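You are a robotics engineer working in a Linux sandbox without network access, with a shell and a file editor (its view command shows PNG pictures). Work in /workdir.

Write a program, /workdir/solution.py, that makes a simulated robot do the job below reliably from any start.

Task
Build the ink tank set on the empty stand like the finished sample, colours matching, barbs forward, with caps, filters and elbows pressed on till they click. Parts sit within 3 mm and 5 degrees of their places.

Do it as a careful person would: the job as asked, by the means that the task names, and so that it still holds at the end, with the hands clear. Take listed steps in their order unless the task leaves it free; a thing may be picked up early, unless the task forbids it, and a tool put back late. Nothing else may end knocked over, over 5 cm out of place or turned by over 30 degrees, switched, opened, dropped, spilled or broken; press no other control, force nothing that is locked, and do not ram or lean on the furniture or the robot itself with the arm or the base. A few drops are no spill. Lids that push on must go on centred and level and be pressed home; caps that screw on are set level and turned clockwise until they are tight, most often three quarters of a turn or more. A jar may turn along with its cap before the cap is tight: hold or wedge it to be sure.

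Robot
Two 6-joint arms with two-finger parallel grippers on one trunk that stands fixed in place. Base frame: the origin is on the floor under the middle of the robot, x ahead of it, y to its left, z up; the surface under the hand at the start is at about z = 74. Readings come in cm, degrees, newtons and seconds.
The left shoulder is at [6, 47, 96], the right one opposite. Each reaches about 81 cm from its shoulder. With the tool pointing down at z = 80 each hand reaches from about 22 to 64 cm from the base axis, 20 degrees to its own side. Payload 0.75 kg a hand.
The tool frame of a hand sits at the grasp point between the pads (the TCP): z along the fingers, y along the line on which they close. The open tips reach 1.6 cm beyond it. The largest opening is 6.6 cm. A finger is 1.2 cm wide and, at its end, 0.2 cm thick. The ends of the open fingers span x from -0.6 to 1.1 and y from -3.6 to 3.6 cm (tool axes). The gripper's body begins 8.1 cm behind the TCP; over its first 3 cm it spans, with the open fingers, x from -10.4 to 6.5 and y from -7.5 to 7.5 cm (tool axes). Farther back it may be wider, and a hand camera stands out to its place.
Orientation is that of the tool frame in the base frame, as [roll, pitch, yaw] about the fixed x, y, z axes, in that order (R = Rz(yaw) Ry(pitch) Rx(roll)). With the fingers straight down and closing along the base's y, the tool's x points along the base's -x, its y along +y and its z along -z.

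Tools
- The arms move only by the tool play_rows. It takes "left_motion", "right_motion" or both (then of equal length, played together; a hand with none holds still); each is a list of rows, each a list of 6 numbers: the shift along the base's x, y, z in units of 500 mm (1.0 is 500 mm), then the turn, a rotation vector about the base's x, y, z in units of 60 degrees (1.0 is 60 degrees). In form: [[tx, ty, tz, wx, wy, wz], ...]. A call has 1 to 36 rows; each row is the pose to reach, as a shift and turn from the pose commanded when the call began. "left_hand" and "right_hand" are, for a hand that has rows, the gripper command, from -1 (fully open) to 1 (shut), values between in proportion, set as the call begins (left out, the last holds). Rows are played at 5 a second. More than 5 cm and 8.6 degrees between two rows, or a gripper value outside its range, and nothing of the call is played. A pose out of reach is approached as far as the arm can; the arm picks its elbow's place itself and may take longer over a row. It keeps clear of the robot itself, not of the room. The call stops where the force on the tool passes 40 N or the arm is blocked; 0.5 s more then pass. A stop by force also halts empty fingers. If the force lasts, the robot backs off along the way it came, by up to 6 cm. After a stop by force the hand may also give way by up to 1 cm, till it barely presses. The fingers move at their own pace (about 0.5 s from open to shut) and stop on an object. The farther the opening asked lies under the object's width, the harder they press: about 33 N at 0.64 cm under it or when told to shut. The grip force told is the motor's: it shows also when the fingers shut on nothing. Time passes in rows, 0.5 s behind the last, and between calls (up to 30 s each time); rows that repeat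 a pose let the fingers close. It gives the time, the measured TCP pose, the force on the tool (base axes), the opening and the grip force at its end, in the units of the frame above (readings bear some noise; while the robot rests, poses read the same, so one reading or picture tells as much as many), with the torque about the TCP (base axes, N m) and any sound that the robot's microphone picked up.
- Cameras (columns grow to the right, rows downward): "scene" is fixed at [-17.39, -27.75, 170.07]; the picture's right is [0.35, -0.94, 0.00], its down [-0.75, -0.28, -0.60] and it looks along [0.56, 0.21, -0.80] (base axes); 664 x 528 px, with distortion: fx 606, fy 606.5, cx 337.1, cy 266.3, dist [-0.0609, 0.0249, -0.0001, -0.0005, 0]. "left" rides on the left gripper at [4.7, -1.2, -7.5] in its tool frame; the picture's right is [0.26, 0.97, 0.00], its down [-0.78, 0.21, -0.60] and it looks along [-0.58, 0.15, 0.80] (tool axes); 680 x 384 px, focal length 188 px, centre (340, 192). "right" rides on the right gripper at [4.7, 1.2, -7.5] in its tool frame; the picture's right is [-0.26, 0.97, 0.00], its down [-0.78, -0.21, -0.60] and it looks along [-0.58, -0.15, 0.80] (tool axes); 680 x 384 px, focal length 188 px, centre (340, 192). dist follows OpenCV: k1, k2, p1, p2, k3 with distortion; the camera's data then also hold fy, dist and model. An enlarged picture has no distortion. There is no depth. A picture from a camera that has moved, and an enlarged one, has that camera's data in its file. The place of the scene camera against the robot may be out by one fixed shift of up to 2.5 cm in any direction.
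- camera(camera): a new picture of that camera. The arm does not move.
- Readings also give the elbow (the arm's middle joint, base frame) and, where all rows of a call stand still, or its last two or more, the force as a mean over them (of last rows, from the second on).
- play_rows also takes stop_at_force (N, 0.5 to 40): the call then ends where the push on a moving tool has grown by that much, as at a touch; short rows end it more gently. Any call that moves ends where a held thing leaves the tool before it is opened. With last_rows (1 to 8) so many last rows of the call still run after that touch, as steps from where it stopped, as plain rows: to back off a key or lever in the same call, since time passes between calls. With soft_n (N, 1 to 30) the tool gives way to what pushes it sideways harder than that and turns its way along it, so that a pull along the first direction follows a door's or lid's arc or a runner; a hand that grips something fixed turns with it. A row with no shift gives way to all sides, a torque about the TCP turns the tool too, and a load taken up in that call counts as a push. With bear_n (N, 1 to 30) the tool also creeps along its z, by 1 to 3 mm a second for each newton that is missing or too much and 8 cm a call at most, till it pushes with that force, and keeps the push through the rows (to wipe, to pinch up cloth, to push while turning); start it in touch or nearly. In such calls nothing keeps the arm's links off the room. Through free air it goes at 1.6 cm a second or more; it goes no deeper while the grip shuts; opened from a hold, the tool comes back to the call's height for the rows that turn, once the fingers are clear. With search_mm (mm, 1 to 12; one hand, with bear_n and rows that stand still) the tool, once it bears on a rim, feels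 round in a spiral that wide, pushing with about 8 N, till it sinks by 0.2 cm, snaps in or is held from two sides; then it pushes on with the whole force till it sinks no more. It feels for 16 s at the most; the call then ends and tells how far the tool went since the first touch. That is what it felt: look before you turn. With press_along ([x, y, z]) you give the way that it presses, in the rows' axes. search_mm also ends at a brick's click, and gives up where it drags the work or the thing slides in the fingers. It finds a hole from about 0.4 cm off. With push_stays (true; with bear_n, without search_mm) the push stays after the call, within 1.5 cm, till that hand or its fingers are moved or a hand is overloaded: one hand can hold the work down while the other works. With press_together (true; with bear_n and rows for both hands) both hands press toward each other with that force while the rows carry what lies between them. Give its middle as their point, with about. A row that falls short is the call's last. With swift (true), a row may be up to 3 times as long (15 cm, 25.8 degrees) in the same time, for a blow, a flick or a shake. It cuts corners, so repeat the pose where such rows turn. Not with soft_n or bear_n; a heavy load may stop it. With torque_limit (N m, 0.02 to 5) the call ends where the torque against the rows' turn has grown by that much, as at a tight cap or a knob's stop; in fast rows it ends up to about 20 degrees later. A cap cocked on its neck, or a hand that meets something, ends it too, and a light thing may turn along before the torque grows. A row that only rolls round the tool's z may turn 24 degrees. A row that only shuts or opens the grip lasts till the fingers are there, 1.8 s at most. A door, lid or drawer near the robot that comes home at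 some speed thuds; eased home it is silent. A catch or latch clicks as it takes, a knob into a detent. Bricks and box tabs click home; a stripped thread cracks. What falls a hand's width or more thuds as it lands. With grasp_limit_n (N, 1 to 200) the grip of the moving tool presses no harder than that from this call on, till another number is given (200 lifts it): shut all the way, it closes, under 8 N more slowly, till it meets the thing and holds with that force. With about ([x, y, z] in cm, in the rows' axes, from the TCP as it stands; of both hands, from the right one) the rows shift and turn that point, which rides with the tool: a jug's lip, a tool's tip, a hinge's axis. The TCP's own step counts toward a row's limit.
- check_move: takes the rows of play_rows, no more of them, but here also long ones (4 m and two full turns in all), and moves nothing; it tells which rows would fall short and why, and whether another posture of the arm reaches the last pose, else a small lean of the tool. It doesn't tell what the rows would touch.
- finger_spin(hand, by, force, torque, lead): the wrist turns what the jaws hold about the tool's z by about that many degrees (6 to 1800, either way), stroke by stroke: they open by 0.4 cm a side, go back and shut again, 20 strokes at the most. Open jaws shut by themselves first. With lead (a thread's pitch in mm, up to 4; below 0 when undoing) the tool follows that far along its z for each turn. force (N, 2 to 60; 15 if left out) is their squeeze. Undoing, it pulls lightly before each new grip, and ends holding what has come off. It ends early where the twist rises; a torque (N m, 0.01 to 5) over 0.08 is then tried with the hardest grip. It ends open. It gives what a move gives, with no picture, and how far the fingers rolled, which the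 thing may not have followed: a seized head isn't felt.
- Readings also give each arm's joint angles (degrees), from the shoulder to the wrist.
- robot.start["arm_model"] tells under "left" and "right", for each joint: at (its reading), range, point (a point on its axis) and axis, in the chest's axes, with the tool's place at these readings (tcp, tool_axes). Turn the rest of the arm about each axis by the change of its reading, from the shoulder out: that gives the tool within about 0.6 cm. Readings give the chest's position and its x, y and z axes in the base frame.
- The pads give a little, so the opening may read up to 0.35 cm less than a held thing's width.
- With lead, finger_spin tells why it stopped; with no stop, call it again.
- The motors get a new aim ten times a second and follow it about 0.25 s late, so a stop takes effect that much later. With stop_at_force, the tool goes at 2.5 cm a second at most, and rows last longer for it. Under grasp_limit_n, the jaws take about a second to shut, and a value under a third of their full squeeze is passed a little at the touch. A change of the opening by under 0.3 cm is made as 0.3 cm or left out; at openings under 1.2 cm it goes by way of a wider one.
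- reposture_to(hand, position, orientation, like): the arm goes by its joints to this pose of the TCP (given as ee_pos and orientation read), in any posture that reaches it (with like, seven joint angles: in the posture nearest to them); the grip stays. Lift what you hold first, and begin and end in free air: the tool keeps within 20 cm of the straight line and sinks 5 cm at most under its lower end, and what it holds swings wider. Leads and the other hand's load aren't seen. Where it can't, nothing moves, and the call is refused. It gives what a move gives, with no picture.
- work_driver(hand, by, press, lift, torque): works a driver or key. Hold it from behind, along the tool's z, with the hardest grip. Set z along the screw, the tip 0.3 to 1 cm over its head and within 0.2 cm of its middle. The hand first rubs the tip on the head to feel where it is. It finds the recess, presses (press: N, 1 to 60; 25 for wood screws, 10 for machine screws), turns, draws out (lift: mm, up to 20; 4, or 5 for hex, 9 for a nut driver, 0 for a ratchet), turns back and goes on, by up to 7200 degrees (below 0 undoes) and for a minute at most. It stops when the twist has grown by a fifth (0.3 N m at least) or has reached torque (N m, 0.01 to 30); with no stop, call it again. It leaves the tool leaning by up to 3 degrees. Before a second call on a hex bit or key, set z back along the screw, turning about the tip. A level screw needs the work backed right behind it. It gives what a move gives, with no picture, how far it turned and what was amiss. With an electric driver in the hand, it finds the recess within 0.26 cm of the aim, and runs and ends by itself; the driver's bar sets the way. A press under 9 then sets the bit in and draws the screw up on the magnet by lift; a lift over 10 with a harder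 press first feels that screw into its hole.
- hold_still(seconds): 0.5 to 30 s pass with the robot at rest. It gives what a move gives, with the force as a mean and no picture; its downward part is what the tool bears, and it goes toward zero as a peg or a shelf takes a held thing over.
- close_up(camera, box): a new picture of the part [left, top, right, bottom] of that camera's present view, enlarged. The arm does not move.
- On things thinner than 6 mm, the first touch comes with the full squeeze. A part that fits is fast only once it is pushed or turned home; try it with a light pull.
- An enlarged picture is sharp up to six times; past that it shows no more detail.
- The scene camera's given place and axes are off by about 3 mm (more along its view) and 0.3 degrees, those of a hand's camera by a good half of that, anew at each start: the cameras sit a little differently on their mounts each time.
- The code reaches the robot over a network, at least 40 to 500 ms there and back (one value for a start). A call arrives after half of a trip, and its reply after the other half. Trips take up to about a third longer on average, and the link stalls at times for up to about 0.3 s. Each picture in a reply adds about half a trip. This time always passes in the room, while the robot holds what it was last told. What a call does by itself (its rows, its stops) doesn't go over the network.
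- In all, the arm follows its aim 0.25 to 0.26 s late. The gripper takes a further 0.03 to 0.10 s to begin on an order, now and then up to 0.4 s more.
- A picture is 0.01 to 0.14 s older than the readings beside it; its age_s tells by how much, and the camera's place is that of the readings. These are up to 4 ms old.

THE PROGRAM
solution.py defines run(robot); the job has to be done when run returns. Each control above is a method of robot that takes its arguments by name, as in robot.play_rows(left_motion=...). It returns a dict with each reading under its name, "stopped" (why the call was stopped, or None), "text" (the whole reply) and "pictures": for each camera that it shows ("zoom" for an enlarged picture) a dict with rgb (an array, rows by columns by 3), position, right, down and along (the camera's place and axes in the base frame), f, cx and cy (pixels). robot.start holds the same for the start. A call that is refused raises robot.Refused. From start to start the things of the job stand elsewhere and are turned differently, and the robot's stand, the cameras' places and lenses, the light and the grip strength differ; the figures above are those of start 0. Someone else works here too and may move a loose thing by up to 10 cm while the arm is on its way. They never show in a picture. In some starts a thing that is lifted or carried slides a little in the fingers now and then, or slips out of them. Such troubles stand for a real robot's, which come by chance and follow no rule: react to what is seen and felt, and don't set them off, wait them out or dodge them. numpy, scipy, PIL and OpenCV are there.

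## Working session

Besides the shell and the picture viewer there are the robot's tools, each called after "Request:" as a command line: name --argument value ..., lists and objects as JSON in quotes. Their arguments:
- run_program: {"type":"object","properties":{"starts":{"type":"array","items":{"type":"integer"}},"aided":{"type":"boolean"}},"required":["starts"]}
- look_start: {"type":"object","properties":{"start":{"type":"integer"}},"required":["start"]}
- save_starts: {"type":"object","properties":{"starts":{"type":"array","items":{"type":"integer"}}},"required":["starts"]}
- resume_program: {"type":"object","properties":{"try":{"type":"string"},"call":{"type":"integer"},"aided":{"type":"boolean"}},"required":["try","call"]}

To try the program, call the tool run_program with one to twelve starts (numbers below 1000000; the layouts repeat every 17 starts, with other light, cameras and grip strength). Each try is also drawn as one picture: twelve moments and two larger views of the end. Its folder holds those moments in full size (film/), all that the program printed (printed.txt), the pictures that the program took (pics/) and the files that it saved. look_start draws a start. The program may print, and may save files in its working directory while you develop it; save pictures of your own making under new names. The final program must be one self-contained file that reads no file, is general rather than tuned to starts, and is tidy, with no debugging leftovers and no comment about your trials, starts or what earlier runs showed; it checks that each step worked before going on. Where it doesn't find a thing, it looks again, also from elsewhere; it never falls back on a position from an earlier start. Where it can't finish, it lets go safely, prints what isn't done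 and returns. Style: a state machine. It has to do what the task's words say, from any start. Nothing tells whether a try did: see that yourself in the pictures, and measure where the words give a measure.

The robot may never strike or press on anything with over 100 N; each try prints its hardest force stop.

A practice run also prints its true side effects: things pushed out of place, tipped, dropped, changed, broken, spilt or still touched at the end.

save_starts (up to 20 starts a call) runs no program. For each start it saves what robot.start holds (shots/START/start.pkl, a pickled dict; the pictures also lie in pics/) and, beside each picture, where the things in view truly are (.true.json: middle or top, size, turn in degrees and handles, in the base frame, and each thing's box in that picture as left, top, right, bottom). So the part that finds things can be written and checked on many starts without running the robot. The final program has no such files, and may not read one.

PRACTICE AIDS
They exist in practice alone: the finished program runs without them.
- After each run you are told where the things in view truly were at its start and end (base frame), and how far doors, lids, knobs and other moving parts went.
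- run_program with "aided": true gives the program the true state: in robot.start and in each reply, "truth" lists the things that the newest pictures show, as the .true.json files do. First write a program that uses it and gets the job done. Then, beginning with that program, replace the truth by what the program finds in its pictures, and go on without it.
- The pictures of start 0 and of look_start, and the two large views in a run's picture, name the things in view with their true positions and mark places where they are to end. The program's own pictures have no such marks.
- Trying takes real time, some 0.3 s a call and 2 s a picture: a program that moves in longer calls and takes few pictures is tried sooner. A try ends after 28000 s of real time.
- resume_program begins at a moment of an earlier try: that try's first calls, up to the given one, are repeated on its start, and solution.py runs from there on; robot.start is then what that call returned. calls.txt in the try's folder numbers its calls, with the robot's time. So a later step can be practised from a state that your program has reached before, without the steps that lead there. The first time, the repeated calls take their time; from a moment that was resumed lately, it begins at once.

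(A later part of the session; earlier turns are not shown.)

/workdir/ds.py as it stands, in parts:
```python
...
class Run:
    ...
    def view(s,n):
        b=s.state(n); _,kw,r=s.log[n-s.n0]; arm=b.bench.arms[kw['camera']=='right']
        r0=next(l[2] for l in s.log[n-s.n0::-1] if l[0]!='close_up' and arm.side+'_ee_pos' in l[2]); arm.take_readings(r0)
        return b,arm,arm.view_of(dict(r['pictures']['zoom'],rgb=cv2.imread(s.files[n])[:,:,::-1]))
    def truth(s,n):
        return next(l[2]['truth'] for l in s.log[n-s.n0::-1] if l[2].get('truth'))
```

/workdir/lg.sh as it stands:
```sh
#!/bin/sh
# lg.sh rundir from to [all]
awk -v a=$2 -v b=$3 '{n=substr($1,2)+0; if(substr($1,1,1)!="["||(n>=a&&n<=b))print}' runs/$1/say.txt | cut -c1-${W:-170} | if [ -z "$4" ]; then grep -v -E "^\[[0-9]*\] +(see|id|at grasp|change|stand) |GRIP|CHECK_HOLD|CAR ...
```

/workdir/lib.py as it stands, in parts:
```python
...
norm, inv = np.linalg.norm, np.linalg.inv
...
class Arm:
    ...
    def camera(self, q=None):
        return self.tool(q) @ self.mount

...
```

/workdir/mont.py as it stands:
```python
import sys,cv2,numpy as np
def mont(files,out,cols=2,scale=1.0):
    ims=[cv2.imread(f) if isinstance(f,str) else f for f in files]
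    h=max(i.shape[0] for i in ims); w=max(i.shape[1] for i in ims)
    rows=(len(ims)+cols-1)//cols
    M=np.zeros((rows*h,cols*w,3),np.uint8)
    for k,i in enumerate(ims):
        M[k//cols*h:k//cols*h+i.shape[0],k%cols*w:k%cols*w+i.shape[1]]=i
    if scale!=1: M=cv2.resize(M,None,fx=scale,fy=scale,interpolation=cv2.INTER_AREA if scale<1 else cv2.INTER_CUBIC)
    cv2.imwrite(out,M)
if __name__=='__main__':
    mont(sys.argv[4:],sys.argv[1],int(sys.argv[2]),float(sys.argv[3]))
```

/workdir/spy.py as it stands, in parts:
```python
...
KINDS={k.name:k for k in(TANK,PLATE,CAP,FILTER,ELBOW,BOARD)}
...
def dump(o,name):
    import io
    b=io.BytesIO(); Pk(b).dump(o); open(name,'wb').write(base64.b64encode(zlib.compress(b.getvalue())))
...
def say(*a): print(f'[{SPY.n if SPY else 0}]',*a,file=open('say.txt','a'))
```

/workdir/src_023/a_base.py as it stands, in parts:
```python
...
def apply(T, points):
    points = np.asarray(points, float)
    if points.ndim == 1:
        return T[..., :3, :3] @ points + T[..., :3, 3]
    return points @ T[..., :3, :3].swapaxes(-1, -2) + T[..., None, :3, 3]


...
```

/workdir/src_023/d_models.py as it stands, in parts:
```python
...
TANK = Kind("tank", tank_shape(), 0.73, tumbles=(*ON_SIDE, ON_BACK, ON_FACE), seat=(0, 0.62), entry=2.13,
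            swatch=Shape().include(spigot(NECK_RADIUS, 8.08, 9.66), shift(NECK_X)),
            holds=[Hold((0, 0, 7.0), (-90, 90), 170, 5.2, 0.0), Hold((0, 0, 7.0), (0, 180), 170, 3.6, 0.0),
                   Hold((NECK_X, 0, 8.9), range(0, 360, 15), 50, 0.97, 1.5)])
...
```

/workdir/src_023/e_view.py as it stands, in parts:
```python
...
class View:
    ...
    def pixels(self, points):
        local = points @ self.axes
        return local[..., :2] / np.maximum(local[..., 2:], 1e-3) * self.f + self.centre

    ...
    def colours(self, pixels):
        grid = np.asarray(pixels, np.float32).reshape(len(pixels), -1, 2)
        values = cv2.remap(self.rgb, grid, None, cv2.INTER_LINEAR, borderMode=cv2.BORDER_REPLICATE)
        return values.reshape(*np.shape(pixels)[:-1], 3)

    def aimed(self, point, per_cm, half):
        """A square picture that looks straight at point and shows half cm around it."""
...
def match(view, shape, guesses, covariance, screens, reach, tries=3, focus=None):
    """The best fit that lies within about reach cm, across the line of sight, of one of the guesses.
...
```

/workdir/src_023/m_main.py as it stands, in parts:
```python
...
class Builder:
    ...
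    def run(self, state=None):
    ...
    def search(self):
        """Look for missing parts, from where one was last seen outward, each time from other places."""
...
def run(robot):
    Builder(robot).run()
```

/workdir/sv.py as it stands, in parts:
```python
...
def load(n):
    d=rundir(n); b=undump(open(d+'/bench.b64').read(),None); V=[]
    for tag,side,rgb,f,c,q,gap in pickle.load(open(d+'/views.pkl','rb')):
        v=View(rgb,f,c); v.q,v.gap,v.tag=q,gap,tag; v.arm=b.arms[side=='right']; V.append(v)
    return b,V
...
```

```bash
cd /workdir && ./lg.sh 023_start44 232 312 all | cut -c1-120 | grep -v -E "CHECK_HOLD|CARRY|ALIGN|INSERT"
```

```text
[233]   see plate 0.88 n200 s0.4 [ 0.1 -0.   0.3  0.   0.3 -0. ]
[235]   gap 0.69 0.78 [-0.91 -0.38 -0.29 -0.03 -0.06 -0.32]
[237]   see held 0.89 n113 s0.2 [0.1 0.2 0.  0.2 0.  0.1]
[237]   plan grey plate 3.3 2 | l0.8 [30.  4.] h-111 l14 c0.0 > [45.  4.] h-89 l15 c0.8
[239]   see held 0.80 n114 s0.3 [-0.  -0.   0.1  0.4  0.1  0.1]
[240]   see set 1.00 n49 s0.2 [ 1.  -3.  -4.5 -0.  -0.   0. ]
[244]   settle 2.3 1.9 0.5
[244]   over [ 1.8 -2.2 28.2 -0.6  0.1 -0.2] F[ 0.9 -1.4 -0.3]
[245]   sunk [ 1.4 -1.6 19.6 -0.2  0.4 -0.2] F[-6.9  6.3 12. ]
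[246]   sunk [ 1.6 -1.7 19.6 -0.3  0.5 -0.1] F[-4.4  5.7 14.8]
[248]    TEXT the left tool went since the first touch: [0.37, -0.15, 0.0]
[248]   felt [ 4.3 -2.9 19.6  0.5  1.8 -1.1] F[ 5.1 -3.9  8.6]
[248] SETBACK grey plate it does not go in
[248] BACK_OFF grey plate t=413 cpu=112
[251]   see held 0.87 n114 s0.4 [ 0.  -0.  -0.1 -0.5  0.1  0.3]
[251]   plan grey plate 5.8 8 | l0.8 [46.  3.] h-91 l16 c0.0 > [45.  4.] h-89 l15 c3.3
[253]   see held 0.83 n114 s1.4 [-0.1 -0.1 -0.   0.1 -0.  -0. ]
[254]   see set 1.00 n45 s0.5 [ 0.1 -1.7 -5.3  0.2  0.  -0.1]
[260]   settle 0.6 1.1 1.4 1.0 0.6
[260]   over [ 0.4 -1.3 23.1 -0.4 -0.8 -0.5] F[ 0.6  0.6 -0.1]
[261]   sunk [ 0.8 -0.9 20.3 -0.3 -0.7 -0.2] F[-2.1  3.1 10.5]
[262]   sunk [ 1.6 -1.6 20.4 -0.4 -0.7 -0.1] F[ 1.   1.2 16.5]
[264]    TEXT the left tool went since the first touch: [-0.7, -0.24, 0.05]
[264]   felt [-6.6 -3.3 21.1  1.2  0.9  0.3] F[-5.9  7.1 -0.1]
[264] SETBACK grey plate it does not go in
[264] BACK_OFF grey plate t=451 cpu=113
[267]   see held 0.85 n114 s0.3 [-0.   0.1 -0.1  0.3 -0.5 -0.1]
[267]   plan grey plate 6.6 42 | l0.8 [46.  2.] h-89 l16 c0.0 > [33.  5.] h-90 l15 c0.2 | r0.8 [33.  5.] h90 l25 c0.2 > 
[268] SET_DOWN grey plate t=457 cpu=114
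[269]   see held 0.92 n115 s0.2 [-0.  -0.1 -0.2 -0.1 -0.2  0.1]
[273]   down [-1.69  0.39  0.19  0.15  0.25 -0.26] [-3.4  6.5 12.4]
[277]   see plate 0.89 n204 s1.5 [-0.1  0.1  0.4  0.1  0.4 -0. ]
[277] CHOOSE grey plate t=467 cpu=114
[277] LOCATE grey plate t=467 cpu=114
[277]   plan grey plate 4.0 24 | r0.8 [33.  5.] h90 l25 c0.2 > [45.  3.] h91 l25 c1.3
[280]   id [-13.4   2.1   1.1] grey plate 0.22 t0; grey plate 0.22 t0;
[280]   change [-2.27  1.03 -0.51 -0.45 -0.63 -0.02]
[280] GRIP grey plate t=477 cpu=115
[282]   see plate 0.95 n195 s0.2 [-0.1 -0.  -0.2 -0.   0.1  0. ]
[284]   gap 0.69 0.78 [ 0.57  1.87  0.27  0.12 -0.02 -0.11]
[286]   see held 0.87 n116 s0.1 [ 0.2 -0.1  0.1 -0.   0.   0. ]
[286]   plan grey plate 3.8 2 | r0.8 [32.  5.] h90 l25 c0.0 > [45.  3.] h91 l25 c1.3
[288]   see held 0.82 n114 s1.4 [ 0.1 -0.1 -0.  -0.1  0.2  0.3]
[289]   see set 0.00 n0 s0.0 [ 0.4 -3.1  4.5  0.2 -0.3 -0.2]
[289] SETBACK grey plate the stand is not where it was
[289] FIND_STAND grey plate t=487 cpu=116
[291]   seek 0.81 1258
[292]   see held 0.83 n118 s1.3 [ 0.1  0.   0.3 -0.1 -0.1 -0.3]
[292]   plan grey plate 6.7 18 | r0.8 [38. -8.] h16 l20 c0.0 > [45.  4.] h90 l25 c4.2
[294]   see held 0.85 n116 s1.3 [ 0.  -0.1 -0.2 -0.4 -0.   0.3]
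[295]   see set 0.00 n0 s0.0 [ 0.  0.  0. -0.  0.  0.]
[295] SETBACK grey plate the stand is not where it was
[295] FIND_STAND grey plate t=517 cpu=139
[297]   seek 0.81 1281
[298]   see held 0.83 n116 s1.4 [ 0.3  0.   0.1  0.1  0.3 -0.1]
[298]   plan grey plate 7.0 26 | r0.8 [38. -8.] h16 l20 c0.0 > [33.  5.] h90 l25 c0.2 | l2.2 [33.  5.] h0 l25 c0.5 > [45
[299] SET_DOWN grey plate t=553 cpu=166
[300]   see held 0.86 n116 s1.3 [-0.2  0.  -0.3 -0.1 -0.2 -0. ]
[304]   down [ 2.48  0.78 -0.21  0.17  0.01  0.17] [-2.  -4.1  9.5]
[308]   see plate 0.93 n200 s0.5 [-0.2  0.3  0.2 -0.3  0.1  0.2]
[308] CHOOSE grey plate t=563 cpu=167
[308] LOCATE grey plate t=563 cpu=167
[308]   plan grey plate 4.2 20 | l2.2 [33.  6.] h0 l25 c0.5 > [45.  4.] h1 l25 c1.3
[311]   id [-12.6   2.    1.1] grey plate 0.14 t0; grey plate 0.14 t0;
[311]   change [ 1.88 -0.72  0.34  0.29 -0.04  0.17]
[311] GRIP grey plate t=573 cpu=168
```

```bash
cd /workdir && python3 mont.py m.png 2 0.8 runs/023_start35/d0251_set.jpg runs/023_start38/d0318_set.jpg runs/023_start44/d0289_set.jpg runs/023_start44/d0247_rim.jpg runs/023_start40/d0967_set.jpg runs/023_start40/d0988_id.jpg
```

```text
(no output)
```

View /workdir/m.png

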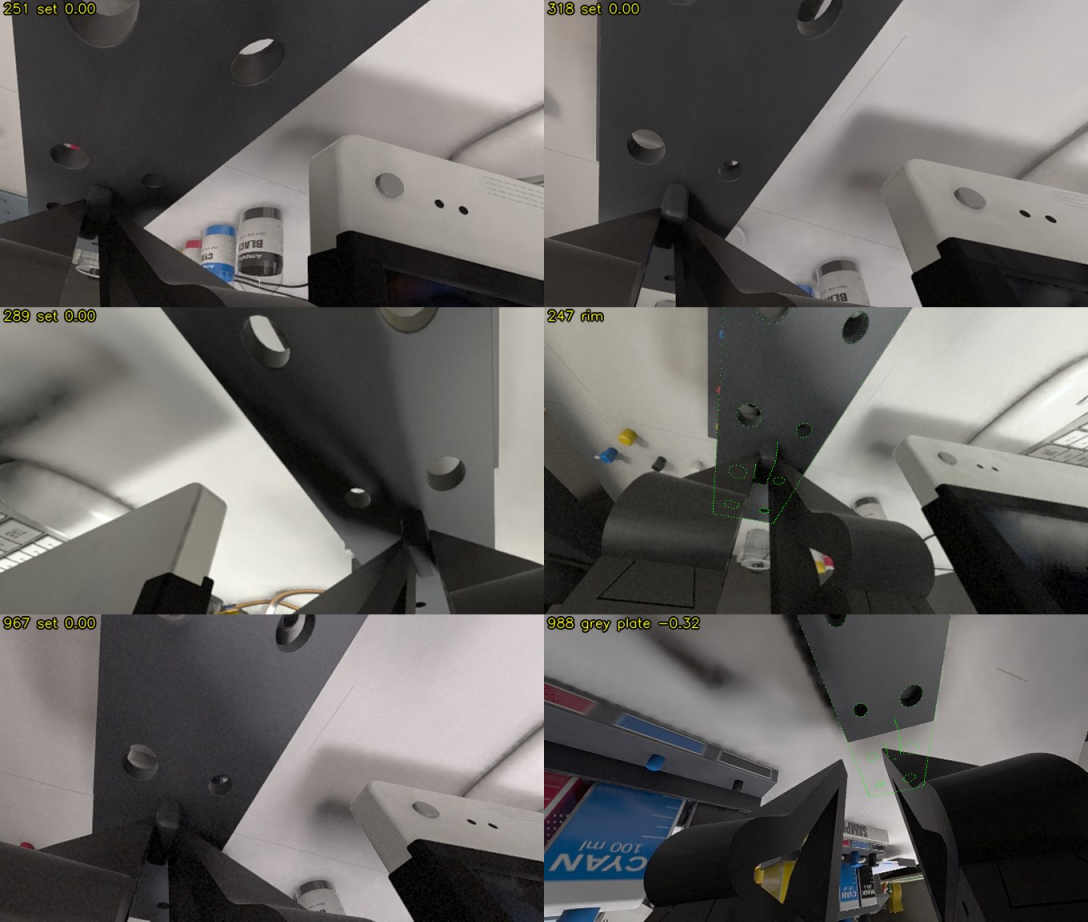

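```bash
cd /workdir && for s in 023_start34 023_start35 023_start36 023_start37 023_start38 023_start40 023_start44 023_start47; do echo == $s; awk '/ALIGN grey plate/{buf=plan} / plan grey/{plan=$0"\n"} {if($0!~/held|settle|PRESS|INSERT|ALIGN|pushed|INSPECT/) buf=buf $0 "\n"} /PLACED grey/{printf "%s",buf}' runs/$s/say.txt | cut -c1-100; done
```

```text
== 023_start34
[264]   plan grey plate 3.9 2 | r2.2 [ 46. -17.] h91 l35 c0.0 > [56. -2.] h1 l35 c1.4
[267]   see set 0.83 n482 s0.4 [-0.4 -0.7 -0.1 -0.1 -0.1 -0.3]
[270]   see set 0.82 n540 s2.2 [-0.2  0.2  0.3 -0.4 -0.7 -0.2]
[275]   over [-0.2 -0.3 17.   0.4 -0.3  0.2] F[-2.1 -1.9 -1.8]
[276]   sunk [-0.6 -0.7 15.6  0.3 -0.2  0.2] F[-0.4  0.1  0.9]
[277]   sunk [-0.7 -1.7 10.1 -0.1  0.   0.1] F[-7.1 -7.  -0.5]
[278]   lowered [-0.8 -1.3  2.1 -0.  -0.1  0.4] F[1.3 1.9 1.1]
[281]   sits [-0.8 -1.3 -0.4  0.5 -0.   0.2] F[8.7 8.4 0.4]
[284]   see set 0.77 n1042 s0.7 [-1.5  0.3 -0.4 -0.3 -0.2  0.1]
[285]   see plate 0.92 n308 s1.0 [-0.1 -0.9 -0.3  0.5  0.4  0.4]
[285]   PLACED grey plate [-0.22 -0.84 -0.33  0.49  0.42  0.43]
== 023_start35
[286]   plan grey plate 5.1 2 | l2.2 [36. 17.] h-180 l35 c0.0 > [56.  3.] h0 l35 c2.6
[290]   see set 0.86 n553 s0.6 [-0.7  1.2  0.4  0.2 -0.2  0.3]
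[293]   see set 0.84 n653 s0.5 [-0.1 -0.2 -0.3  0.4 -0.1  0.1]
[299]   over [ 1.2 -1.3 23.9 -1.1 -0.2 -0.1] F[-3.1  4.9 -1.8]
[300]   sunk [ 0.1  0.8 12.6 -0.4  0.   0.2] F[ 0.5 -2.5  1.2]
[301]   sunk [-0.7  1.4  6.8 -0.   0.3  0.2] F[-3.5  4.3  1.2]
[302]   lowered [-0.8  0.9  0.8 -0.3 -0.3  0.3] F[ 3.5 -4.8  3.2]
[305]   sits [-1.2  1.1  0.6 -0.3 -0.1  0. ] F[ 1.2 -0.3 -1.8]
[308]   see set 0.81 n1054 s0.4 [-0.  -0.5 -0.5  0.2  0.1 -0. ]
[309]   see plate 0.91 n283 s1.3 [-0.   0.5 -0.8  0.   0.2  0.1]
[309]   PLACED grey plate [-0.09  0.48 -0.75  0.04  0.23  0.07]
== 023_start36
[245]   plan grey plate 4.0 2 | l2.2 [36. 19.] h64 l25 c0.0 > [50.  4.] h1 l25 c1.5
[248]   see set 0.79 n699 s0.5 [-0.3 -0.3 -0.2  0.3 -0.1 -0.1]
[251]   see set 0.76 n715 s1.7 [-0.3 -0.2 -0.9  0.2 -0.3  0.1]
[255]   over [ 0.  -0.1 19.1 -0.6 -0.4 -0.4] F[-3.1  2.7 -2.6]
[256]   sunk [-0.4  1.  15.5 -0.4 -0.4 -0.3] F[-1.7  2.5  0.9]
[257]   sunk [-1.   2.  10.4 -0.  -0.1 -0.2] F[-1.5  3.3  1. ]
[258]   lowered [-0.9  2.   2.8 -0.4 -0.4 -0.2] F[ 2.8 -4.2  1.6]
[261]   sits [-2.1  2.8  1.2 -0.  -0.4  0. ] F[ 1.3 -2.5 -2. ]
[264]   see set 0.81 n1190 s1.7 [ 0.  -0.3 -0.9 -0.1  0.3 -0.6]
[265]   see plate 0.94 n298 s0.6 [ 0.3  0.7 -0.8  0.1  0.1 -0. ]
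[265]   PLACED grey plate [ 0.27  0.67 -0.75  0.09  0.12 -0.03]
== 023_start37
[346]   plan grey plate 9.4 10 | l2.2 [45.  2.] h15 l45 c0.0 > [60.  3.] h-1 l45 c6.9
[349]   see set 0.84 n586 s1.8 [-0.3  0.2 -1.2  0.1  0.4 -0. ]
[352]   over [ 0.9 -0.4 20.1  0.2 -0.2 -0.3] F[-1.7  1.5 -0.2]
[353]   sunk [-1.   0.8  9.9  0.5  0.4 -0.1] F[-5.4  6.5  0.3]
[354]   lowered [-0.8  0.9  0.6  0.1  0.   0.2] F[ 5.1 -6.3  4.8]
[357]   sits [-1.   1.2  0.5 -0.1 -0.8  0.1] F[ 2.5 -1.6 -0.2]
[360]   see set 0.79 n951 s0.5 [ 0.1 -0.1 -1.2  0.2 -0.2  0.1]
[361]   see plate 0.88 n313 s0.5 [-0.4  0.5 -0.4 -0.1  0.2  0.1]
[361]   PLACED grey plate [-0.43  0.49 -0.39 -0.06  0.19  0.06]
== 023_start38
[347]   plan grey plate 3.7 2 | r2.2 [33. 12.] h89 l25 c0.0 > [45. -2.] h-1 l25 c1.2
[350]   see set 0.78 n746 s1.4 [-0.8  1.2  1.3  0.1 -0.4  0.1]
[353]   see set 0.78 n774 s2.0 [-1.  -0.2 -0.8 -0.2 -0.5  0. ]
[356]   over [ 0.2  0.9 21.7  0.9 -0.4 -0. ] F[-0.3 -0.5 -1.1]
[357]   sunk [-0.8 -1.  10.6  0.   0.1 -0. ] F[-0.6 -3.   0.9]
[358]   lowered [-0.4 -0.9  0.6 -0.   0.1 -0.1] F[ 0.7 -0.2  1.7]
[361]   sits [-0.2 -0.2 -0.2  0.5  0.8 -0.1] F[1.3 3.5 0.4]
[364]   see set 0.77 n1262 s0.5 [-0.7  0.4 -1.1  0.1 -0.2 -0.1]
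[365]   see plate 0.88 n317 s0.9 [-0.1 -0.4 -0.7  0.1  0.5 -0.1]
[365]   PLACED grey plate [-0.21 -0.4  -0.69  0.11  0.54 -0.05]
== 023_start40
[1018]   plan grey plate 3.6 2 | l2.2 [28.  5.] h-151 l25 c0.0 > [45.  3.] h-1 l25 c1.1
[1021]   see set 0.83 n641 s2.4 [-0.9  1.1  0.9  0.1 -0.7 -0. ]
[1024]   see set 0.80 n696 s1.7 [-1.1  0.1  0.5  0.2 -0.8  0.1]
[1031]   over [ 1.  -2.1 24.9 -1.2 -0.6  0.1] F[ 2.1 -3.7 -0.7]
[1032]   sunk [-0.5  1.4 12.3 -0.  -0.   0. ] F[-0.8  2.1  1.3]
[1033]   sunk [-0.3  2.5  7.   0.4  0.1  0. ] F[0.1 1.3 1.8]
[1034]   lowered [-0.4  2.6  2.1  0.2 -0.1  0. ] F[ 1.1 -1.5  2.2]
[1037]   sits [-1.1  2.8 -0.5 -0.1  0.3  0.4] F[ 3.  -1.7 -0.5]
[1040]   see set 0.75 n1236 s1.8 [-0.4  0.2 -0.4 -0.2  0.2 -0.4]
[1041]   see plate 0.88 n290 s1.1 [ 0.1  0.2 -1.9  0.2  0.3 -0.1]
[1041]   PLACED grey plate [ 0.01  0.2  -1.92  0.23  0.29 -0.09]
== 023_start44
[318]   plan grey plate 4.3 2 | l2.2 [33.  6.] h1 l24 c0.0 > [45.  4.] h1 l25 c1.8
[321]   see set 0.78 n758 s0.3 [ 0.5 -0.4 -0.1 -0.1 -0.1  0.2]
[324]   over [ 1.  -1.3 23.6 -0.5 -0.3  0.2] F[-0.5  1.4 -0.9]
[325]   sunk [ 0.2 -1.  13.5 -0.2  0.   0.1] F[ 0.2 -0.9  1.4]
[326]   sunk [-0.5  0.9  8.4  0.3  0.5  0.3] F[ 1.5 -0.5  1.6]
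[327]   lowered [-0.5  0.4  3.6  0.   0.4  0.4] F[ 0.5 -1.8  1.3]
[330]   sits [-1.6  2.3  0.8  0.4  0.6  0.7] F[-0.7  0.  -1.5]
[333]   see set 0.80 n1290 s0.4 [-0.7 -0.5 -0.7  0.1 -0.2  0.1]
[334]   see plate 0.87 n320 s0.9 [-0.2  0.2 -0.6  0.2  0.6  0.1]
[334]   PLACED grey plate [-0.33  0.24 -0.6   0.17  0.55  0.12]
== 023_start47
[304]   plan grey plate 3.8 2 | r0.8 [29.  5.] h111 l15 c0.0 > [46. -2.] h91 l14 c1.3
[307]   see set 0.99 n48 s0.3 [-0.2  3.  -4.3  0.1  0.1  0.1]
[311]   over [ 0.9  1.1 20.8  1.  -0.4  0.1] F[ 1.8  3.6 -0.9]
[312]   sunk [ 0.6  0.9 19.7  1.  -0.2 -0.2] F[-1.9 -1.8  4.1]
[313]   sunk [ 0.7  1.1 19.6  1.  -0.1 -0.2] F[0.7 0.5 9.6]
[315]   felt [ 0.9 -3.2  3.9  1.5 -0.2 -0.7] F[4.3 3.4 2.2]
[318]   sits [-0.2 -1.3  4.   0.5  0.6  0.2] F[-4.2 -4.8 -0.9]
[321]   see set 0.84 n502 s2.1 [ 1.1 -2.8 -1.6  0.1  0.1 -0.1]
[322]   see plate 0.90 n149 s0.5 [-0.2 -0.6 -0.6  0.   0.1  0.1]
[322]   PLACED grey plate [-0.25 -0.57 -0.64  0.03  0.13  0.11]
```

```bash
cd /workdir && W=110 ./lg.sh 023_start37 170 215 all | grep -v -E "CHECK_HOLD|CARRY|INSERT|PRESS"; W=110 ./lg.sh 023_start47 152 205 all | grep -v -E "CHECK_HOLD|CARRY|INSERT|PRESS"
```

```text
[170]   see tank 0.89 n407 s0.3 [-0.5  0.1 -0.1  0.   0.  -0. ]
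[172]   gap 0.9 0.97 [-0.74 -0.09  0.87  0.18  0.19  0.22]
[174]   see held 0.95 n318 s0.3 [ 0.1  0.4  0.3 -0.4  0.1  0. ]
[174]   plan blue tank 2.9 2 | l1.0 [42. 31.] h-100 l30 c0.0 > [60.  5.] h-46 l30 c0.4
[175] ALIGN blue tank t=295 cpu=129
[176]   see held 0.96 n321 s1.3 [ 0.4 -0.5 -1.7  0.4 -0.2  0.3]
[177]   see set 0.81 n631 s0.7 [-0.5  0.4  0.6  0.1  0.4  0.1]
[179]   see held 0.95 n320 s1.9 [-0.   0.1  0.5  0.   0.2 -0.1]
[180]   see set 0.82 n557 s0.5 [ 0.3 -0.3 -0.4 -0.3 -0.1 -0.2]
[183]   settle 1.5 0.5
[183]   over [-0.5  0.1 21.5 -0.1 -0.2 -0. ] F[ 6.7 -3.8 -2.2]
[184]   sunk [-0.9  0.5 18.8 -0.1 -0.1 -0. ] F[ 1.8 -2.   1. ]
[185]   sunk [-1.6  1.9 16.7  0.1  0.1 -0.1] F[-6.8  4.5  0.2]
[186]   lowered [-1.9  1.7  2.6 -0.3 -0.3 -0.1] F[-0.8  0.6  0.4]
[187]   pushed 5 [-0.9  0.8 -2.1  0.1  0.  -0.1] [ 2.5 -1.6  4.3]
[189]   see held 0.72 n292 s2.0 [ -8.8  -0.1 -13.1  -1.1  -5.2   0. ]
[189]   sits [ 1.4 -0.8 16.6 -3.3 -4.6  0.4] F[ 0.9 -0.5 -0.6]
[189] SETBACK blue tank it does not go home
[189] BACK_OFF blue tank t=312 cpu=131
[192]   see held 0.80 n298 s3.1 [ 3.8 -0.2  8.7  2.2  4.8 -0.8]
[192]   plan blue tank 5.7 2 | l1.0 [60.  5.] h-46 l30 c0.0 > [60.  5.] h-46 l29 c3.2
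[193] ALIGN blue tank t=319 cpu=131
[194]   see held 0.82 n302 s1.4 [ 0.7 -0.   2.  -0.4 -0.8  0.1]
[195]   see set 0.80 n637 s2.0 [-0.2  0.5  0.2 -0.1  0.2  0.1]
[197]   see held 0.95 n318 s2.1 [ 1.8  0.   3.1 -0.5 -2.2  0.1]
[197] SETBACK blue tank it has moved in the fingers
[198]   see held 0.96 n318 s0.1 [ 0.  -0.  -0.2 -0.  -0.1  0. ]
[198]   plan blue tank 6.6 2 | l1.0 [61.  5.] h-46 l29 c0.0 > [60.  5.] h-46 l26 c4.1
[199] ALIGN blue tank t=326 cpu=133
[200]   see held 0.96 n318 s0.0 [-0.  -0.   0.   0.1  0.  -0. ]
[201]   see set 0.83 n645 s0.5 [ 0.1 -0.2 -0.1 -0.4  0.  -0.1]
[203]   see held 0.96 n318 s0.0 [ 0. -0. -0.  0.  0.  0.]
[204]   see set 0.82 n659 s0.4 [ 0.2 -0.1 -0.2 -0.3 -0.   0. ]
[208]   settle 1.4 1.3 0.4
[208]   over [-0.4  0.7 20.2  0.2 -0.3 -0.1] F[ 2.1 -2.4 -1.9]
[209]   sunk [-1.8  1.4 16.5  0.3 -0.   0. ] F[-3.7  2.9 -1.1]
[210]   lowered [-2.   1.8  0.3 -0.  -0.2  0.1] F[ 3.2 -3.   5.5]
[211]   pushed 5 [ 0.6 -0.5 -0.  -0.2 -0.3 -0. ] [ 3.5 -2.4  6.6]
[213]   see held 0.71 n316 s0.8 [ 0.  -0.1  1.3  0.5  0.8 -0.2]
[213]   sits [-1.7  0.8 -0.7 -0.   0.2 -0. ] F[-2.1  0.9 -2.3]
[215] INSPECT blue tank t=348 cpu=134
[152] ALIGN blue tank t=256 cpu=97
[153]   see held 0.88 n315 s0.1 [ 0.1 -0.2 -0.1  0.1  0.1  0.1]
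[154]   see set 0.83 n318 s0.6 [-0.2 -0.2  0.1 -0.4 -0.3 -0. ]
[156]   see held 0.87 n315 s0.1 [ 0.1  0.  -0.   0.1  0.1  0. ]
[157]   see set 0.82 n418 s1.7 [-0.5  1.3 -1.6  0.3  0.3 -0.1]
[164]   settle 2.0 0.9 1.7 1.7 1.0 0.3
[164]   over [ 2.  -2.7 32.7 -1.1 -0.8 -0. ] F[-2.4  2.9 -2.6]
[165]   sunk [-0.4 -1.4 21.2 -0.4 -0.1 -0.1] F[-1.7  2.2  0.2]
[166]   sunk [ 0.1 -0.1 16.4 -0.2 -0.1 -0.2] F[-3.9  2.5 -0.7]
[167]   lowered [ 0.1 -0.1  1.5 -0.5 -0.5 -0.1] F[ 2.2 -2.9  1.4]
[168]   pushed 5 [-0.   0.3 -0.8 -0.1 -0.  -0. ] [ 1.5 -1.7  4.4]
[170]   see held 0.75 n290 s2.4 [-3.  -0.1 -8.1 -0.1 -1.3 -0.3]
[170]   sits [ 0.1 -1.5  9.5 -2.1 -0.4  0.2] F[ 6.3 -7.5 -0.9]
[170] SETBACK blue tank it does not go home
[170] BACK_OFF blue tank t=280 cpu=97
[173]   see held 0.87 n316 s2.5 [ 2.  -0.1  8.3  0.3 -0.2  0.1]
[173]   plan blue tank 5.7 28 | l1.0 [46.  0.] h-90 l16 c0.0 > [46.  0.] h-90 l14 c3.2
[174] ALIGN blue tank t=287 cpu=98
[175]   see held 0.90 n316 s2.2 [-0.1 -0.  -0.1 -0.  -0.1 -0.1]
[176]   see set 0.81 n392 s0.6 [ 0.5 -1.3  0.6 -0.3 -0.1  0.1]
[178]   see held 0.86 n316 s2.3 [ 0.1 -0.   0.1  0.1  0.1  0. ]
[179]   see set 0.80 n443 s0.3 [-0.2  0.2  0.   0.   0.2  0. ]
[187]   settle 3.3 1.7 1.3 1.7 1.1 1.0 0.6
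[187]   over [ 1.1 -1.8 29.5 -0.3 -0.7  0.2] F[ 1.8 -1.8 -2.5]
[188]   sunk [-1.6  1.1 20.8  0.4 -0.   0.2] F[-2.8  4.3  3.3]
[189]   sunk [ 1.   0.9 20.3  0.1 -0.2  0.5] F[-3.5  3.9  4.2]
[191]    TEXT the left tool went since the first touch: [0.1, -0.39, -0.2]
[191]   felt [ 0.8 -2.  18.   0.7  0.5 -0.3] F[-1.1 -1.3  4.3]
[191] SETBACK blue tank it does not go in
[191] BACK_OFF blue tank t=325 cpu=99
[194]   see held 0.83 n293 s1.4 [ 6.8 -1.1 -2.5  0.4  8.9 -3.1]
[194]   plan blue tank 6.9 49 | l1.0 [47.  2.] h-89 l15 c0.0 > [33. -8.] h-63 l23 c0.2 | r5.2 [33. -8.] h120 l
[195] SET_DOWN blue tank t=333 cpu=101
[196]   see held 0.83 n325 s1.9 [-0.1  0.3  0.4  0.   0.   0.1]
[200]   down [ 1.51  2.94 -1.66  0.09  0.35  0.69] [-2.4  7.3 10.1]
[204]   see tank 0.86 n402 s1.1 [-0.2  0.2  0.2 -0.3 -0.2  0. ]
[204] CHOOSE blue tank t=343 cpu=101
[204] LOCATE blue tank t=343 cpu=101
[204]   plan blue tank 4.2 22 | r5.2 [33. -8.] h121 l20 c0.1 > [46.  0.] h90 l20 c1.5
```

```bash
cd /workdir && cat > ins.py <<'E'
"""insert statistics: ins.py NNN..."""
import sys,glob,re,numpy as np,collections
np.set_printoptions(precision=1,suppress=True,linewidth=200)
R=[]
for p in sys.argv[1:]:
  for f in sorted(glob.glob(f'runs/{p}_*/say.txt')):
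    cur=None
    for l in open(f):
        m=re.search(r'plan (\w+) (\w+) .*?\| ([lr])',l)
        if m: kind,side=m[2],m[3]
        m=re.match(r'\[(\d+)\]\s+(over|sunk|felt) \[(.*?)\]',l)
        if m:
            v=np.array(m[3].split(),float)
            if m[2]=='over': cur=dict(f=f[5:16],n=m[1],kind=kind,side=side,over=v,sunk=[],felt=None); R.append(cur)
            elif m[2]=='sunk': cur['sunk'].append(v)
            else: cur['felt']=v
for kind in('tank','cap','filter','elbow'):
    for side in 'lr':
        S=[r for r in R if r['kind']==kind and r['side']==side and r['sunk']]
        if not S: continue
        H=np.array([r['sunk'][0][:3] for r in S if r['felt'] is None]).reshape(-1,3)
        print(kind,side,len(S),'direct',len(H),H.mean(0),H.std(0),'over z',np.mean([r['over'][2] for r in S]).round(1),np.std([r['over'][2] for r in S]).round(1))
        for r in S:
            if r['felt'] is not None: print('    ',r['f'],r['n'],r['over'][:3],r['sunk'][0][:3],r['sunk'][-1][:3],r['felt'][:3])
E
python3 ins.py 023
```

```text
tank l 34 direct 30 [-0.5  0.6 18.8] [0.6 0.6 2.3] over z 27.4 3.1
     023_start35 167 [ 0.7  0.1 23. ] [-0.4  0.5 20.6] [-0.1  0.2 20.3] [-2.7  1.   0.5]
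     023_start36 124 [ 1.3 -1.5 27.3] [-0.6  0.6 19. ] [-0.5  0.6 18.9] [-3.5  3.5 -1.6]
     023_start38 144 [-0.  -0.9 24.9] [-1.1 -3.  23.9] [-1.  -3.9 23.6] [-2.4 -1.  21.6]
     023_start47 187 [ 1.1 -1.8 29.5] [-1.6  1.1 20.8] [ 1.   0.9 20.3] [ 0.8 -2.  18. ]
tank r 6 direct 6 [-0.6 -0.2 19. ] [0.5 0.5 1. ] over z 27.8 1.9
cap l 6 direct 5 [-0.3  0.5  4.5] [0.6 0.5 2.4] over z 14.3 2.4
     023_start37 543 [ 1.1 -0.4 16.8] [-0.5  0.1  4.9] [-0.5  0.1  4.1] [-0.2  0.1  3.2]
cap r 27 direct 21 [-0.7 -0.7  5. ] [0.5 0.5 1.9] over z 16.2 1.9
     023_start35 331 [ 1.1  0.8 17.1] [-0.3  0.7  8.9] [0.5 1.5 8.7] [-0.1  2.1  2.7]
     023_start36 399 [ 1.6  1.5 17.9] [1.8 1.5 8.7] [1.8 1.5 8.5] [-0.5 -2.2  3.6]
     023_start37 403 [ 1.8  1.3 19. ] [1.  0.6 9. ] [1.3 0.8 9. ] [-0.3 -0.1  2.8]
     023_start38 390 [ 0.9  1.4 13.8] [-0.7  0.4  8.6] [-0.2  0.6  8.4] [-0.1  0.8  1.7]
     023_start38 482 [ 1.1  1.5 15.5] [-0.4  1.2  8.1] [0.2 1.6 8.2] [-0.1  4.5  8.2]
     023_start40 1065 [ 1.   0.9 17.3] [1.4 1.3 8.3] [1.  1.4 7.8] [0.5 1.1 2.2]
filter l 10 direct 8 [-0.1  1.1  3.7] [0.6 0.4 2. ] over z 16.8 3.0
     023_start34 564 [ 1.8 -1.1 16.6] [-0.1  0.6  7.3] [0.3 0.4 7.2] [ 1.7 -0.2  0.8]
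     023_start37 728 [ 1.3 -1.8 20.1] [-0.9 -0.2  7.7] [ 0.3 -0.4  8. ] [ 3.6 -0.7  1.3]
filter r 22 direct 19 [-0.2 -0.6  4.2] [0.5 0.6 2. ] over z 15.8 2.4
     023_start38 637 [ 1.1  1.4 18.1] [ 0.8 -0.9  9.2] [ 1.1 -0.8  9.1] [2.  0.6 3. ]
     023_start44 525 [ 1.2  1.2 17.3] [-0.2 -0.8  7.2] [ 0.1 -0.6  7.1] [2.7 1.  0.8]
     023_start47 539 [ 0.1  0.7 12.7] [0.  0.3 6.2] [0.7 0.8 6.2] [ 1.1 -1.9 -0.1]
elbow l 14 direct 11 [-0.5  0.4  4.8] [0.2 0.2 1.3] over z 13.8 2.4
     023_start35 723 [ 2.5 -1.5 16.4] [1.5 1.2 8.7] [1.6 1.1 8.7] [8.  3.7 1.6]
     023_start37 924 [ 1.6 -2.  15.3] [ 0.8 -1.4  8.7] [ 0.8 -1.3  8.7] [-0.2 -0.2  2.2]
     023_start44 755 [ 2.2 -2.1 15.3] [ 1.5 -0.7  8. ] [ 1.6 -0.8  8. ] [-0.1  0.1  1.5]
elbow r 16 direct 10 [-0.6 -0.3  5.2] [0.2 0.2 1.2] over z 14.3 2.6
     023_start34 613 [ 2.   2.1 15.9] [0.8 0.1 8.9] [1.  0.2 8.8] [-0.4 -0.2  2.3]
     023_start34 643 [ 2.   1.6 17.8] [ 1.3 -1.   8.3] [ 1.6 -0.8  8.2] [-0.   0.4  1.6]
     023_start34 689 [ 1.5  1.3 12. ] [1.2 0.1 8.8] [1.6 0.4 8.7] [-0.2  0.6  2.2]
     023_start35 1089 [ 1.5  1.2 12.8] [ 0.5 -0.5  8.5] [ 0.7 -0.4  8.4] [-0.7 -0.2  1.7]
     023_start38 715 [ 1.3  2.1 15.7] [1.2 1.  9.2] [1.4 1.2 9.2] [-1.8 -0.7  4.5]
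     023_start44 704 [ 1.3  2.  15.7] [0.9 0.  8.9] [1.  0.1 8.9] [-1.6 -1.2  3. ]
```

```bash
cd /workdir && grep -E " id .*tank" runs/023_start40/say.txt | cut -c1-110 | awk '{s=$0; if (s ~ /tank -0\.[3-9].*tank -0\.[3-9]/) next; print}' | head -50; W=130 ./lg.sh 023_start40 153 157 all;  W=130 ./lg.sh 023_start40 820 824 all
```

```text
[37]   id [-8.  38.6  4.7] blue tank -0.00 t1; black tank -0.34 t1;
[38]   id [-8.  38.6  4.7] blue tank 0.00 t0; black tank -0.33 t1;
[41]   id [-19.9  23.6   4.7] black tank 0.12 t0; black tank 0.12 t0;
[42]   id [ 1.5 24.8  0.7] blue tank -0.18 t90; black tank -0.18 t90;
[47]   id [-7.7 22.9  4.7] yellow tank 0.18 t0; black tank -0.21 t0;
[51]   id [-16.6   6.6   4.6] red tank 0.12 t0; black tank -0.07 t1;
[125]   id [-16.6   6.5   4.7] red tank 0.17 t0; black tank -0.13 t0;
[157]   id [-8.1 38.6  4.8] black tank 0.09 t0; black tank -0.10 t0;
[165]   id [-19.9  23.7   4.7] black tank 0.22 t0; black tank 0.22 t0;
[166]   id [-19.9  23.8   4.7] black tank 0.22 t0; black tank 0.22 t0;
[167]   id [-19.9  23.8   4.7] black tank 0.22 t0; black tank 0.22 t0;
[168]   id [-19.9  23.8   4.7] black tank 0.22 t0; black tank 0.22 t0;
[180]   id [-19.8  23.8   4.6] black tank 0.18 t0; black tank 0.18 t0;
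[181]   id [-19.8  23.9   4.6] black tank 0.20 t0; black tank 0.20 t0;
[192]   id [-13.2 -11.1   1.6] black tank -0.29 t90; black tank -0.32 t91;
[193]   id [-0.6 -2.9  4.6] red tank -0.19 t1; black tank -0.24 t88;
[194]   id [-4.4  0.8  2.7] black tank -0.13 t90; black tank -0.13 t90;
[219]   id [-23.  -25.5   3.8] black tank -0.27 t1; black tank -0.28 t90;
[220]   id [-22.7 -25.7   4.1] black tank -0.29 t1; black tank -0.31 t90;
[235]   id [-21.8 -35.1   1.7] black tank -0.23 t90; black tank -0.24 t90;
[237]   id [-21.5 -35.2   2.1] black tank -0.23 t90; black tank -0.23 t90;
[238]   id [-21.5 -35.3   2.2] black tank -0.23 t90; black tank -0.24 t90;
[239]   id [-21.5 -35.3   2.2] black tank -0.22 t90; black tank -0.22 t90;
[257]   id [-13.2 -55.9   3.1] black tank -0.22 t90; black tank -0.23 t90;
[258]   id [  9.5 -55.9   3.2] black tank -0.16 t90; black tank -0.17 t90;
[269]   id [-19.9  23.8   4.7] black tank 0.20 t0; black tank 0.20 t0;
[270]   id [-20.   23.8   4.7] black tank 0.20 t0; black tank 0.20 t0;
[271]   id [-20.   23.8   4.7] black tank 0.20 t0; black tank 0.20 t0;
[284]   id [-19.9  23.9   4.7] black tank 0.19 t1; black tank 0.19 t1;
[285]   id [-19.9  23.9   4.7] black tank 0.18 t1; black tank 0.18 t1;
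[286]   id [-19.9  23.9   4.7] black tank 0.18 t1; black tank 0.18 t1;
[300]   id [-0.8 -4.6  3.1] black tank -0.06 t91; black tank -0.07 t91;
[310]   id [-0.5 -2.5  5.6] red tank -0.10 t2; black tank -0.13 t90;
[313]   id [-0.7 -5.   3. ] red tank -0.13 t90; red tank -0.13 t90;
[324]   id [-24.3 -22.4   2.8] black tank -0.29 t90; black tank -0.29 t90;
[325]   id [-12.9 -11.6   1.6] black tank -0.20 t90; black tank -0.24 t89;
[326]   id [-12.9 -11.7   1.6] black tank -0.24 t90; black tank -0.36 t90;
[352]   id [-24.3 -49.3   3.4] black tank -0.29 t89; black tank -0.33 t90;
[353]   id [-24.3 -44.1   3.6] black tank -0.26 t89; black tank -0.32 t90;
[375]   id [-7.6 22.7  4.7] yellow tank 0.05 t1; black tank -0.31 t91;
[395]   id [-19.8  23.6   4.7] black tank 0.20 t0; black tank 0.20 t0;
[396]   id [-19.8  23.6   4.6] black tank 0.20 t0; black tank 0.20 t0;
[397]   id [-19.8  23.5   4.6] black tank 0.20 t0; black tank 0.20 t0;
[398]   id [-19.8  23.5   4.6] black tank 0.20 t0; black tank 0.20 t0;
[412]   id [-19.9  23.5   4.8] black tank 0.07 t0; black tank 0.07 t0;
[418]   id [-12.8  -5.6   1.7] black tank -0.23 t90; black tank -0.24 t90;
[434]   id [-0.9 -4.8  3.2] black tank -0.08 t91; black tank -0.08 t91;
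[435]   id [-0.9 -4.8  3.2] black tank -0.07 t91; black tank -0.07 t91;
[446]   id [-13.  -11.2   1.9] black tank -0.28 t90; black tank -0.36 t90;
[472]   id [-20.9 -39.7   2.1] black tank -0.24 t90; black tank -0.25 t90;
[153]   see set 0.83 n753 s2.3 [-2.  -2.3 -0.8  0.1 -0.7 -0.4]
[154]   see tank 0.74 n389 s2.5 [ 0.8 -0.3  0.1 -0.3 -1.7 -0.3]
[154]   PLACED red tank [ 2.16 -0.54  0.12 -0.29 -1.67 -0.26]
[154] CHOOSE red tank t=278 cpu=110
[154] LOCATE blue tank t=278 cpu=110
[154]   plan blue tank 4.2 30 | l5.2 [37. 42.] h146 l15 c0.3 > [45.  5.] h-91 l15 c1.4
[157]   id [-8.1 38.6  4.8] black tank 0.09 t0; black tank -0.10 t0;
[157] SETBACK blue tank it is not where it was
[157] CHOOSE blue tank t=291 cpu=113
[157] SEARCH blue tank t=291 cpu=113
[822] CHOOSE yellow tank t=2113 cpu=1348
[822] LOCATE black tank t=2113 cpu=1348
[822]   plan black tank 2.9 6 | l3.6 [37. 42.] h-124 l25 c0.2 > [45.  9.] h-1 l25 c0.2
[824]   id [-7.9 38.5  4.9] blue tank 0.15 t1; blue tank -0.17 t91;
[824] SETBACK black tank it is not where it was
[824] CHOOSE black tank t=2122 cpu=1351
[824] SEARCH black tank t=2122 cpu=1351
```

```bash
cd /workdir && python3 mont.py m.png 2 0.8 runs/023_start40/d0038_id.jpg runs/023_start40/d0157_id.jpg runs/023_start40/d0824_id.jpg runs/023_start40/d0154_tank.jpg; cat > t26.py <<'E'
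from ds import *
r=Run('023_start40')
for n in (38,157,824):
    b,arm,v=r.view(n); T=next(f[2] for f in r.fits if f[0]==n); shape=TANK.swatch
    light = np.percentile(v.aimed(apply(T, shape.middle), 3, 9).rgb.max(2), 80)
    rgb = np.median(v.colours(v.pixels(apply(T, shape.inside))), axis=0)
    print(n,light,rgb,cv2.cvtColor(rgb[None, None], cv2.COLOR_RGB2HSV)[0, 0], v.pixels(apply(T,shape.middle)))
E
python3 t26.py
```

```text
38 201.07117 [ 44.96  90.18 156.05] [215.58   0.71 156.05] [318.64 220.58]
157 197.22972 [30.76 35.48 49.97] [225.26   0.38  49.97] [276.18 231.9 ]
824 184.03497 [ 30.98  55.34 101.09] [219.16   0.69 101.09] [328.89 197.27]
```

View /workdir/m.png

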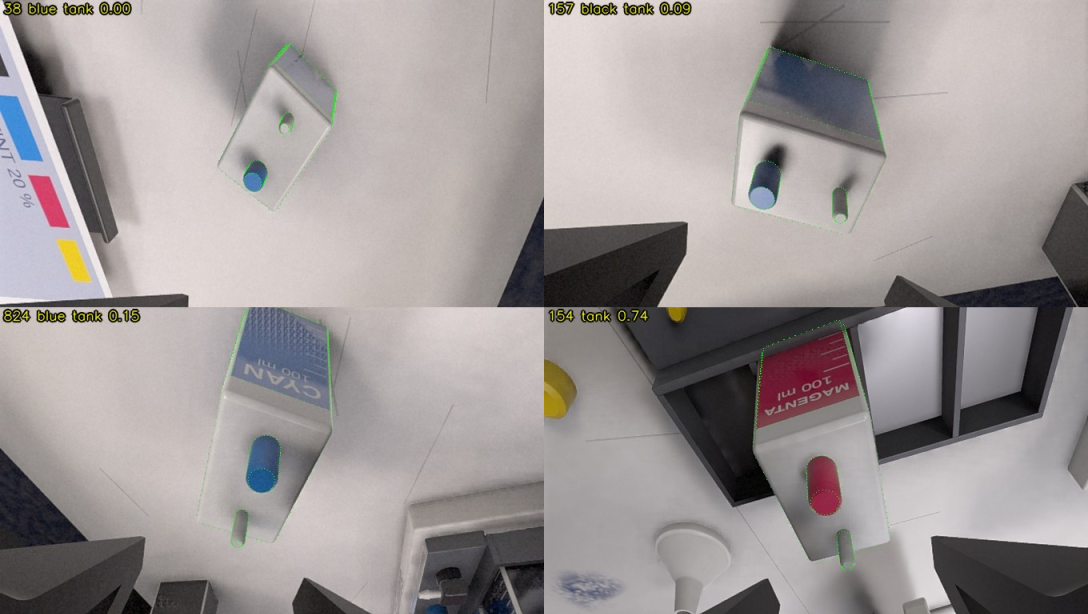

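```bash
cd /workdir && cat > t27.py <<'E'
from ds import *
D=[]
for d in sorted(glob.glob('runs/023_*')):
    r=Run(d[5:])
    for n,name,T,f,c,q,gap in r.fits:
        if not name.startswith('id') or name.split()[1] not in('tank','cap','filter','elbow') or float(name.split()[-1])<-0.02: continue
        b,arm,v=r.view(n); kind=KINDS[name.split()[1]]; mid=apply(arm.camera(q)@T,kind.shape.middle)
        ts=[t for t in r.truth(n)+r.log[0][2]['truth'] if norm(np.subtract(t['centre'],mid)[:2])<2 and kind.name in t['name']]
        lab=ts[0]['name'].split()[0] if ts else '?'
        around=v.aimed(apply(T,kind.swatch.middle),3,9).rgb.reshape(-1,3)
        D.append((d[9:],n,kind.name,lab,v.colours(v.pixels(apply(T,kind.swatch.inside))),around[::3],float(name.split()[-1])))
pickle.dump(D,open('tmp/col.pkl','wb')); print(len(D))
E
time python3 t27.py; cat > t28.py <<'E'
from lib import *
import pickle
np.set_printoptions(precision=2,suppress=True,linewidth=200)
D=pickle.load(open('tmp/col.pkl','rb'))
def feat(px,around,p=75):
    white=np.percentile(around,80,axis=0).astype(np.float32)
    px=px/white
    chroma=px.max(1)-px.min(1); k=chroma>=np.percentile(chroma,60)
    rgb=np.median(px[k],axis=0); h,s,v=cv2.cvtColor(rgb[None,None],cv2.COLOR_RGB2HSV)[0,0]
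    return h,s,s*v,np.median(px.max(1)),s*np.sqrt(v)
G=collections.defaultdict(list)
for d,n,k,lab,px,ar,sc in D: G[k,lab].append((*feat(px,ar),d,n))
for key in sorted(G):
    A=np.array([g[:5] for g in G[key]]); A[:,0]=(A[:,0]+40)%360-40; print(key,len(A),'min',A.min(0),'max',A.max(0))
for k in('cap','filter','tank'): print(k,[(g[5],g[6]) for g in G[k,'?']])
E
python3 t28.py
```

```text
372
('cap', '?') 9 min [34.37  0.01  0.    0.09  0.01] max [253.12   0.45   0.04   0.34   0.14]
('cap', 'black') 19 min [-38.12   0.01   0.     0.09   0.  ] max [287.64   0.24   0.15   0.34   0.16]
('cap', 'blue') 20 min [212.25   0.42   0.46   0.42   0.46] max [219.64   0.9    1.02   0.98   0.95]
('cap', 'red') 17 min [-15.73   0.46   0.41   0.42   0.43] max [-4.5   0.88  1.05  1.36  0.91]
('cap', 'yellow') 16 min [43.7   0.6   0.58  0.56  0.59] max [48.68  0.99  1.09  1.2   1.04]
('elbow', '?') 25 min [-34.33   0.01   0.     0.18   0.  ] max [310.35   0.99   1.55   1.54   1.24]
('elbow', 'black') 22 min [-2.53  0.01  0.    0.07  0.  ] max [270.3    0.25   0.07   0.33   0.11]
('elbow', 'blue') 23 min [210.63   0.51   0.32   0.33   0.52] max [219.24   0.96   1.55   1.67   1.18]
('elbow', 'red') 22 min [-24.8    0.46   0.27   0.34   0.45] max [-6.31  0.92  0.82  0.88  0.87]
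('filter', '?') 20 min [-19.16   0.02   0.01   0.08   0.01] max [236.81   0.51   0.11   0.66   0.24]
('filter', 'white') 72 min [24.81  0.01  0.01  0.37  0.01] max [207.34   0.2    0.26   1.01   0.23]
('tank', 'black') 49 min [-32.9    0.01   0.     0.06   0.  ] max [316.33   0.18   0.02   0.36   0.06]
('tank', 'blue') 21 min [210.9    0.38   0.37   0.27   0.38] max [220.06   0.92   0.85   1.03   0.87]
('tank', 'red') 18 min [-15.29   0.39   0.35   0.31   0.38] max [-7.62  0.9   0.91  0.95  0.88]
('tank', 'yellow') 19 min [44.54  0.44  0.35  0.33  0.44] max [50.11  1.    1.35  1.15  1.16]
cap [('start35', 864), ('start35', 1056), ('start35', 1107), ('start35', 1300), ('start35', 1428), ('start36', 39), ('start40', 498), ('start40', 771), ('start40', 773)]
filter [('start35', 45), ('start35', 990), ('start35', 1003), ('start35', 1127), ('start35', 1630), ('start37', 112), ('start40', 171), ('start40', 175), ('start40', 182), ('start40', 272), ('start40', 289), ('start40', 291), ('start40', 413), ('start40', 499), ('start40', 507), ('start40', 508), ('start40', 623), ('start40', 691), ('start40', 772), ('start40', 774)]
tank []
real	0m16.424s
user	0m14.254s
sys	0m0.328s
```

```bash
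cd /workdir && python3 - <<'E'
import pickle
from mont import mont
D=pickle.load(open('tmp/col.pkl','rb'))
F=[(d,n,k,sc) for d,n,k,lab,px,ar,sc in D if lab=='?' and sc>0 and not (k=='elbow' and (px.max(1)-px.min(1)).mean()>40)]
print(F)
import subprocess
subprocess.run(['python3','mont.py','m.png','4','0.45']+[f'runs/023_{d}/d{n:04d}_id.jpg' for d,n,k,sc in F][:20])
E
```

```text
[('start35', 1107, 'cap', 0.01), ('start35', 1300, 'cap', 0.02), ('start35', 1428, 'cap', 0.02), ('start35', 1630, 'filter', 0.05), ('start35', 1640, 'elbow', 0.03), ('start36', 39, 'cap', 0.05), ('start40', 173, 'elbow', 0.02), ('start40', 182, 'filter', 0.03), ('start40', 272, 'filter', 0.03), ('start40', 289, 'filter', 0.05), ('start40', 291, 'filter', 0.03), ('start40', 399, 'elbow', 0.03), ('start40', 401, 'elbow', 0.01), ('start40', 402, 'elbow', 0.02), ('start40', 498, 'cap', 0.03), ('start40', 623, 'filter', 0.09), ('start40', 691, 'filter', 0.06), ('start40', 771, 'cap', 0.05), ('start40', 772, 'filter', 0.01), ('start40', 773, 'cap', 0.03), ('start40', 774, 'filter', 0.01)]
```

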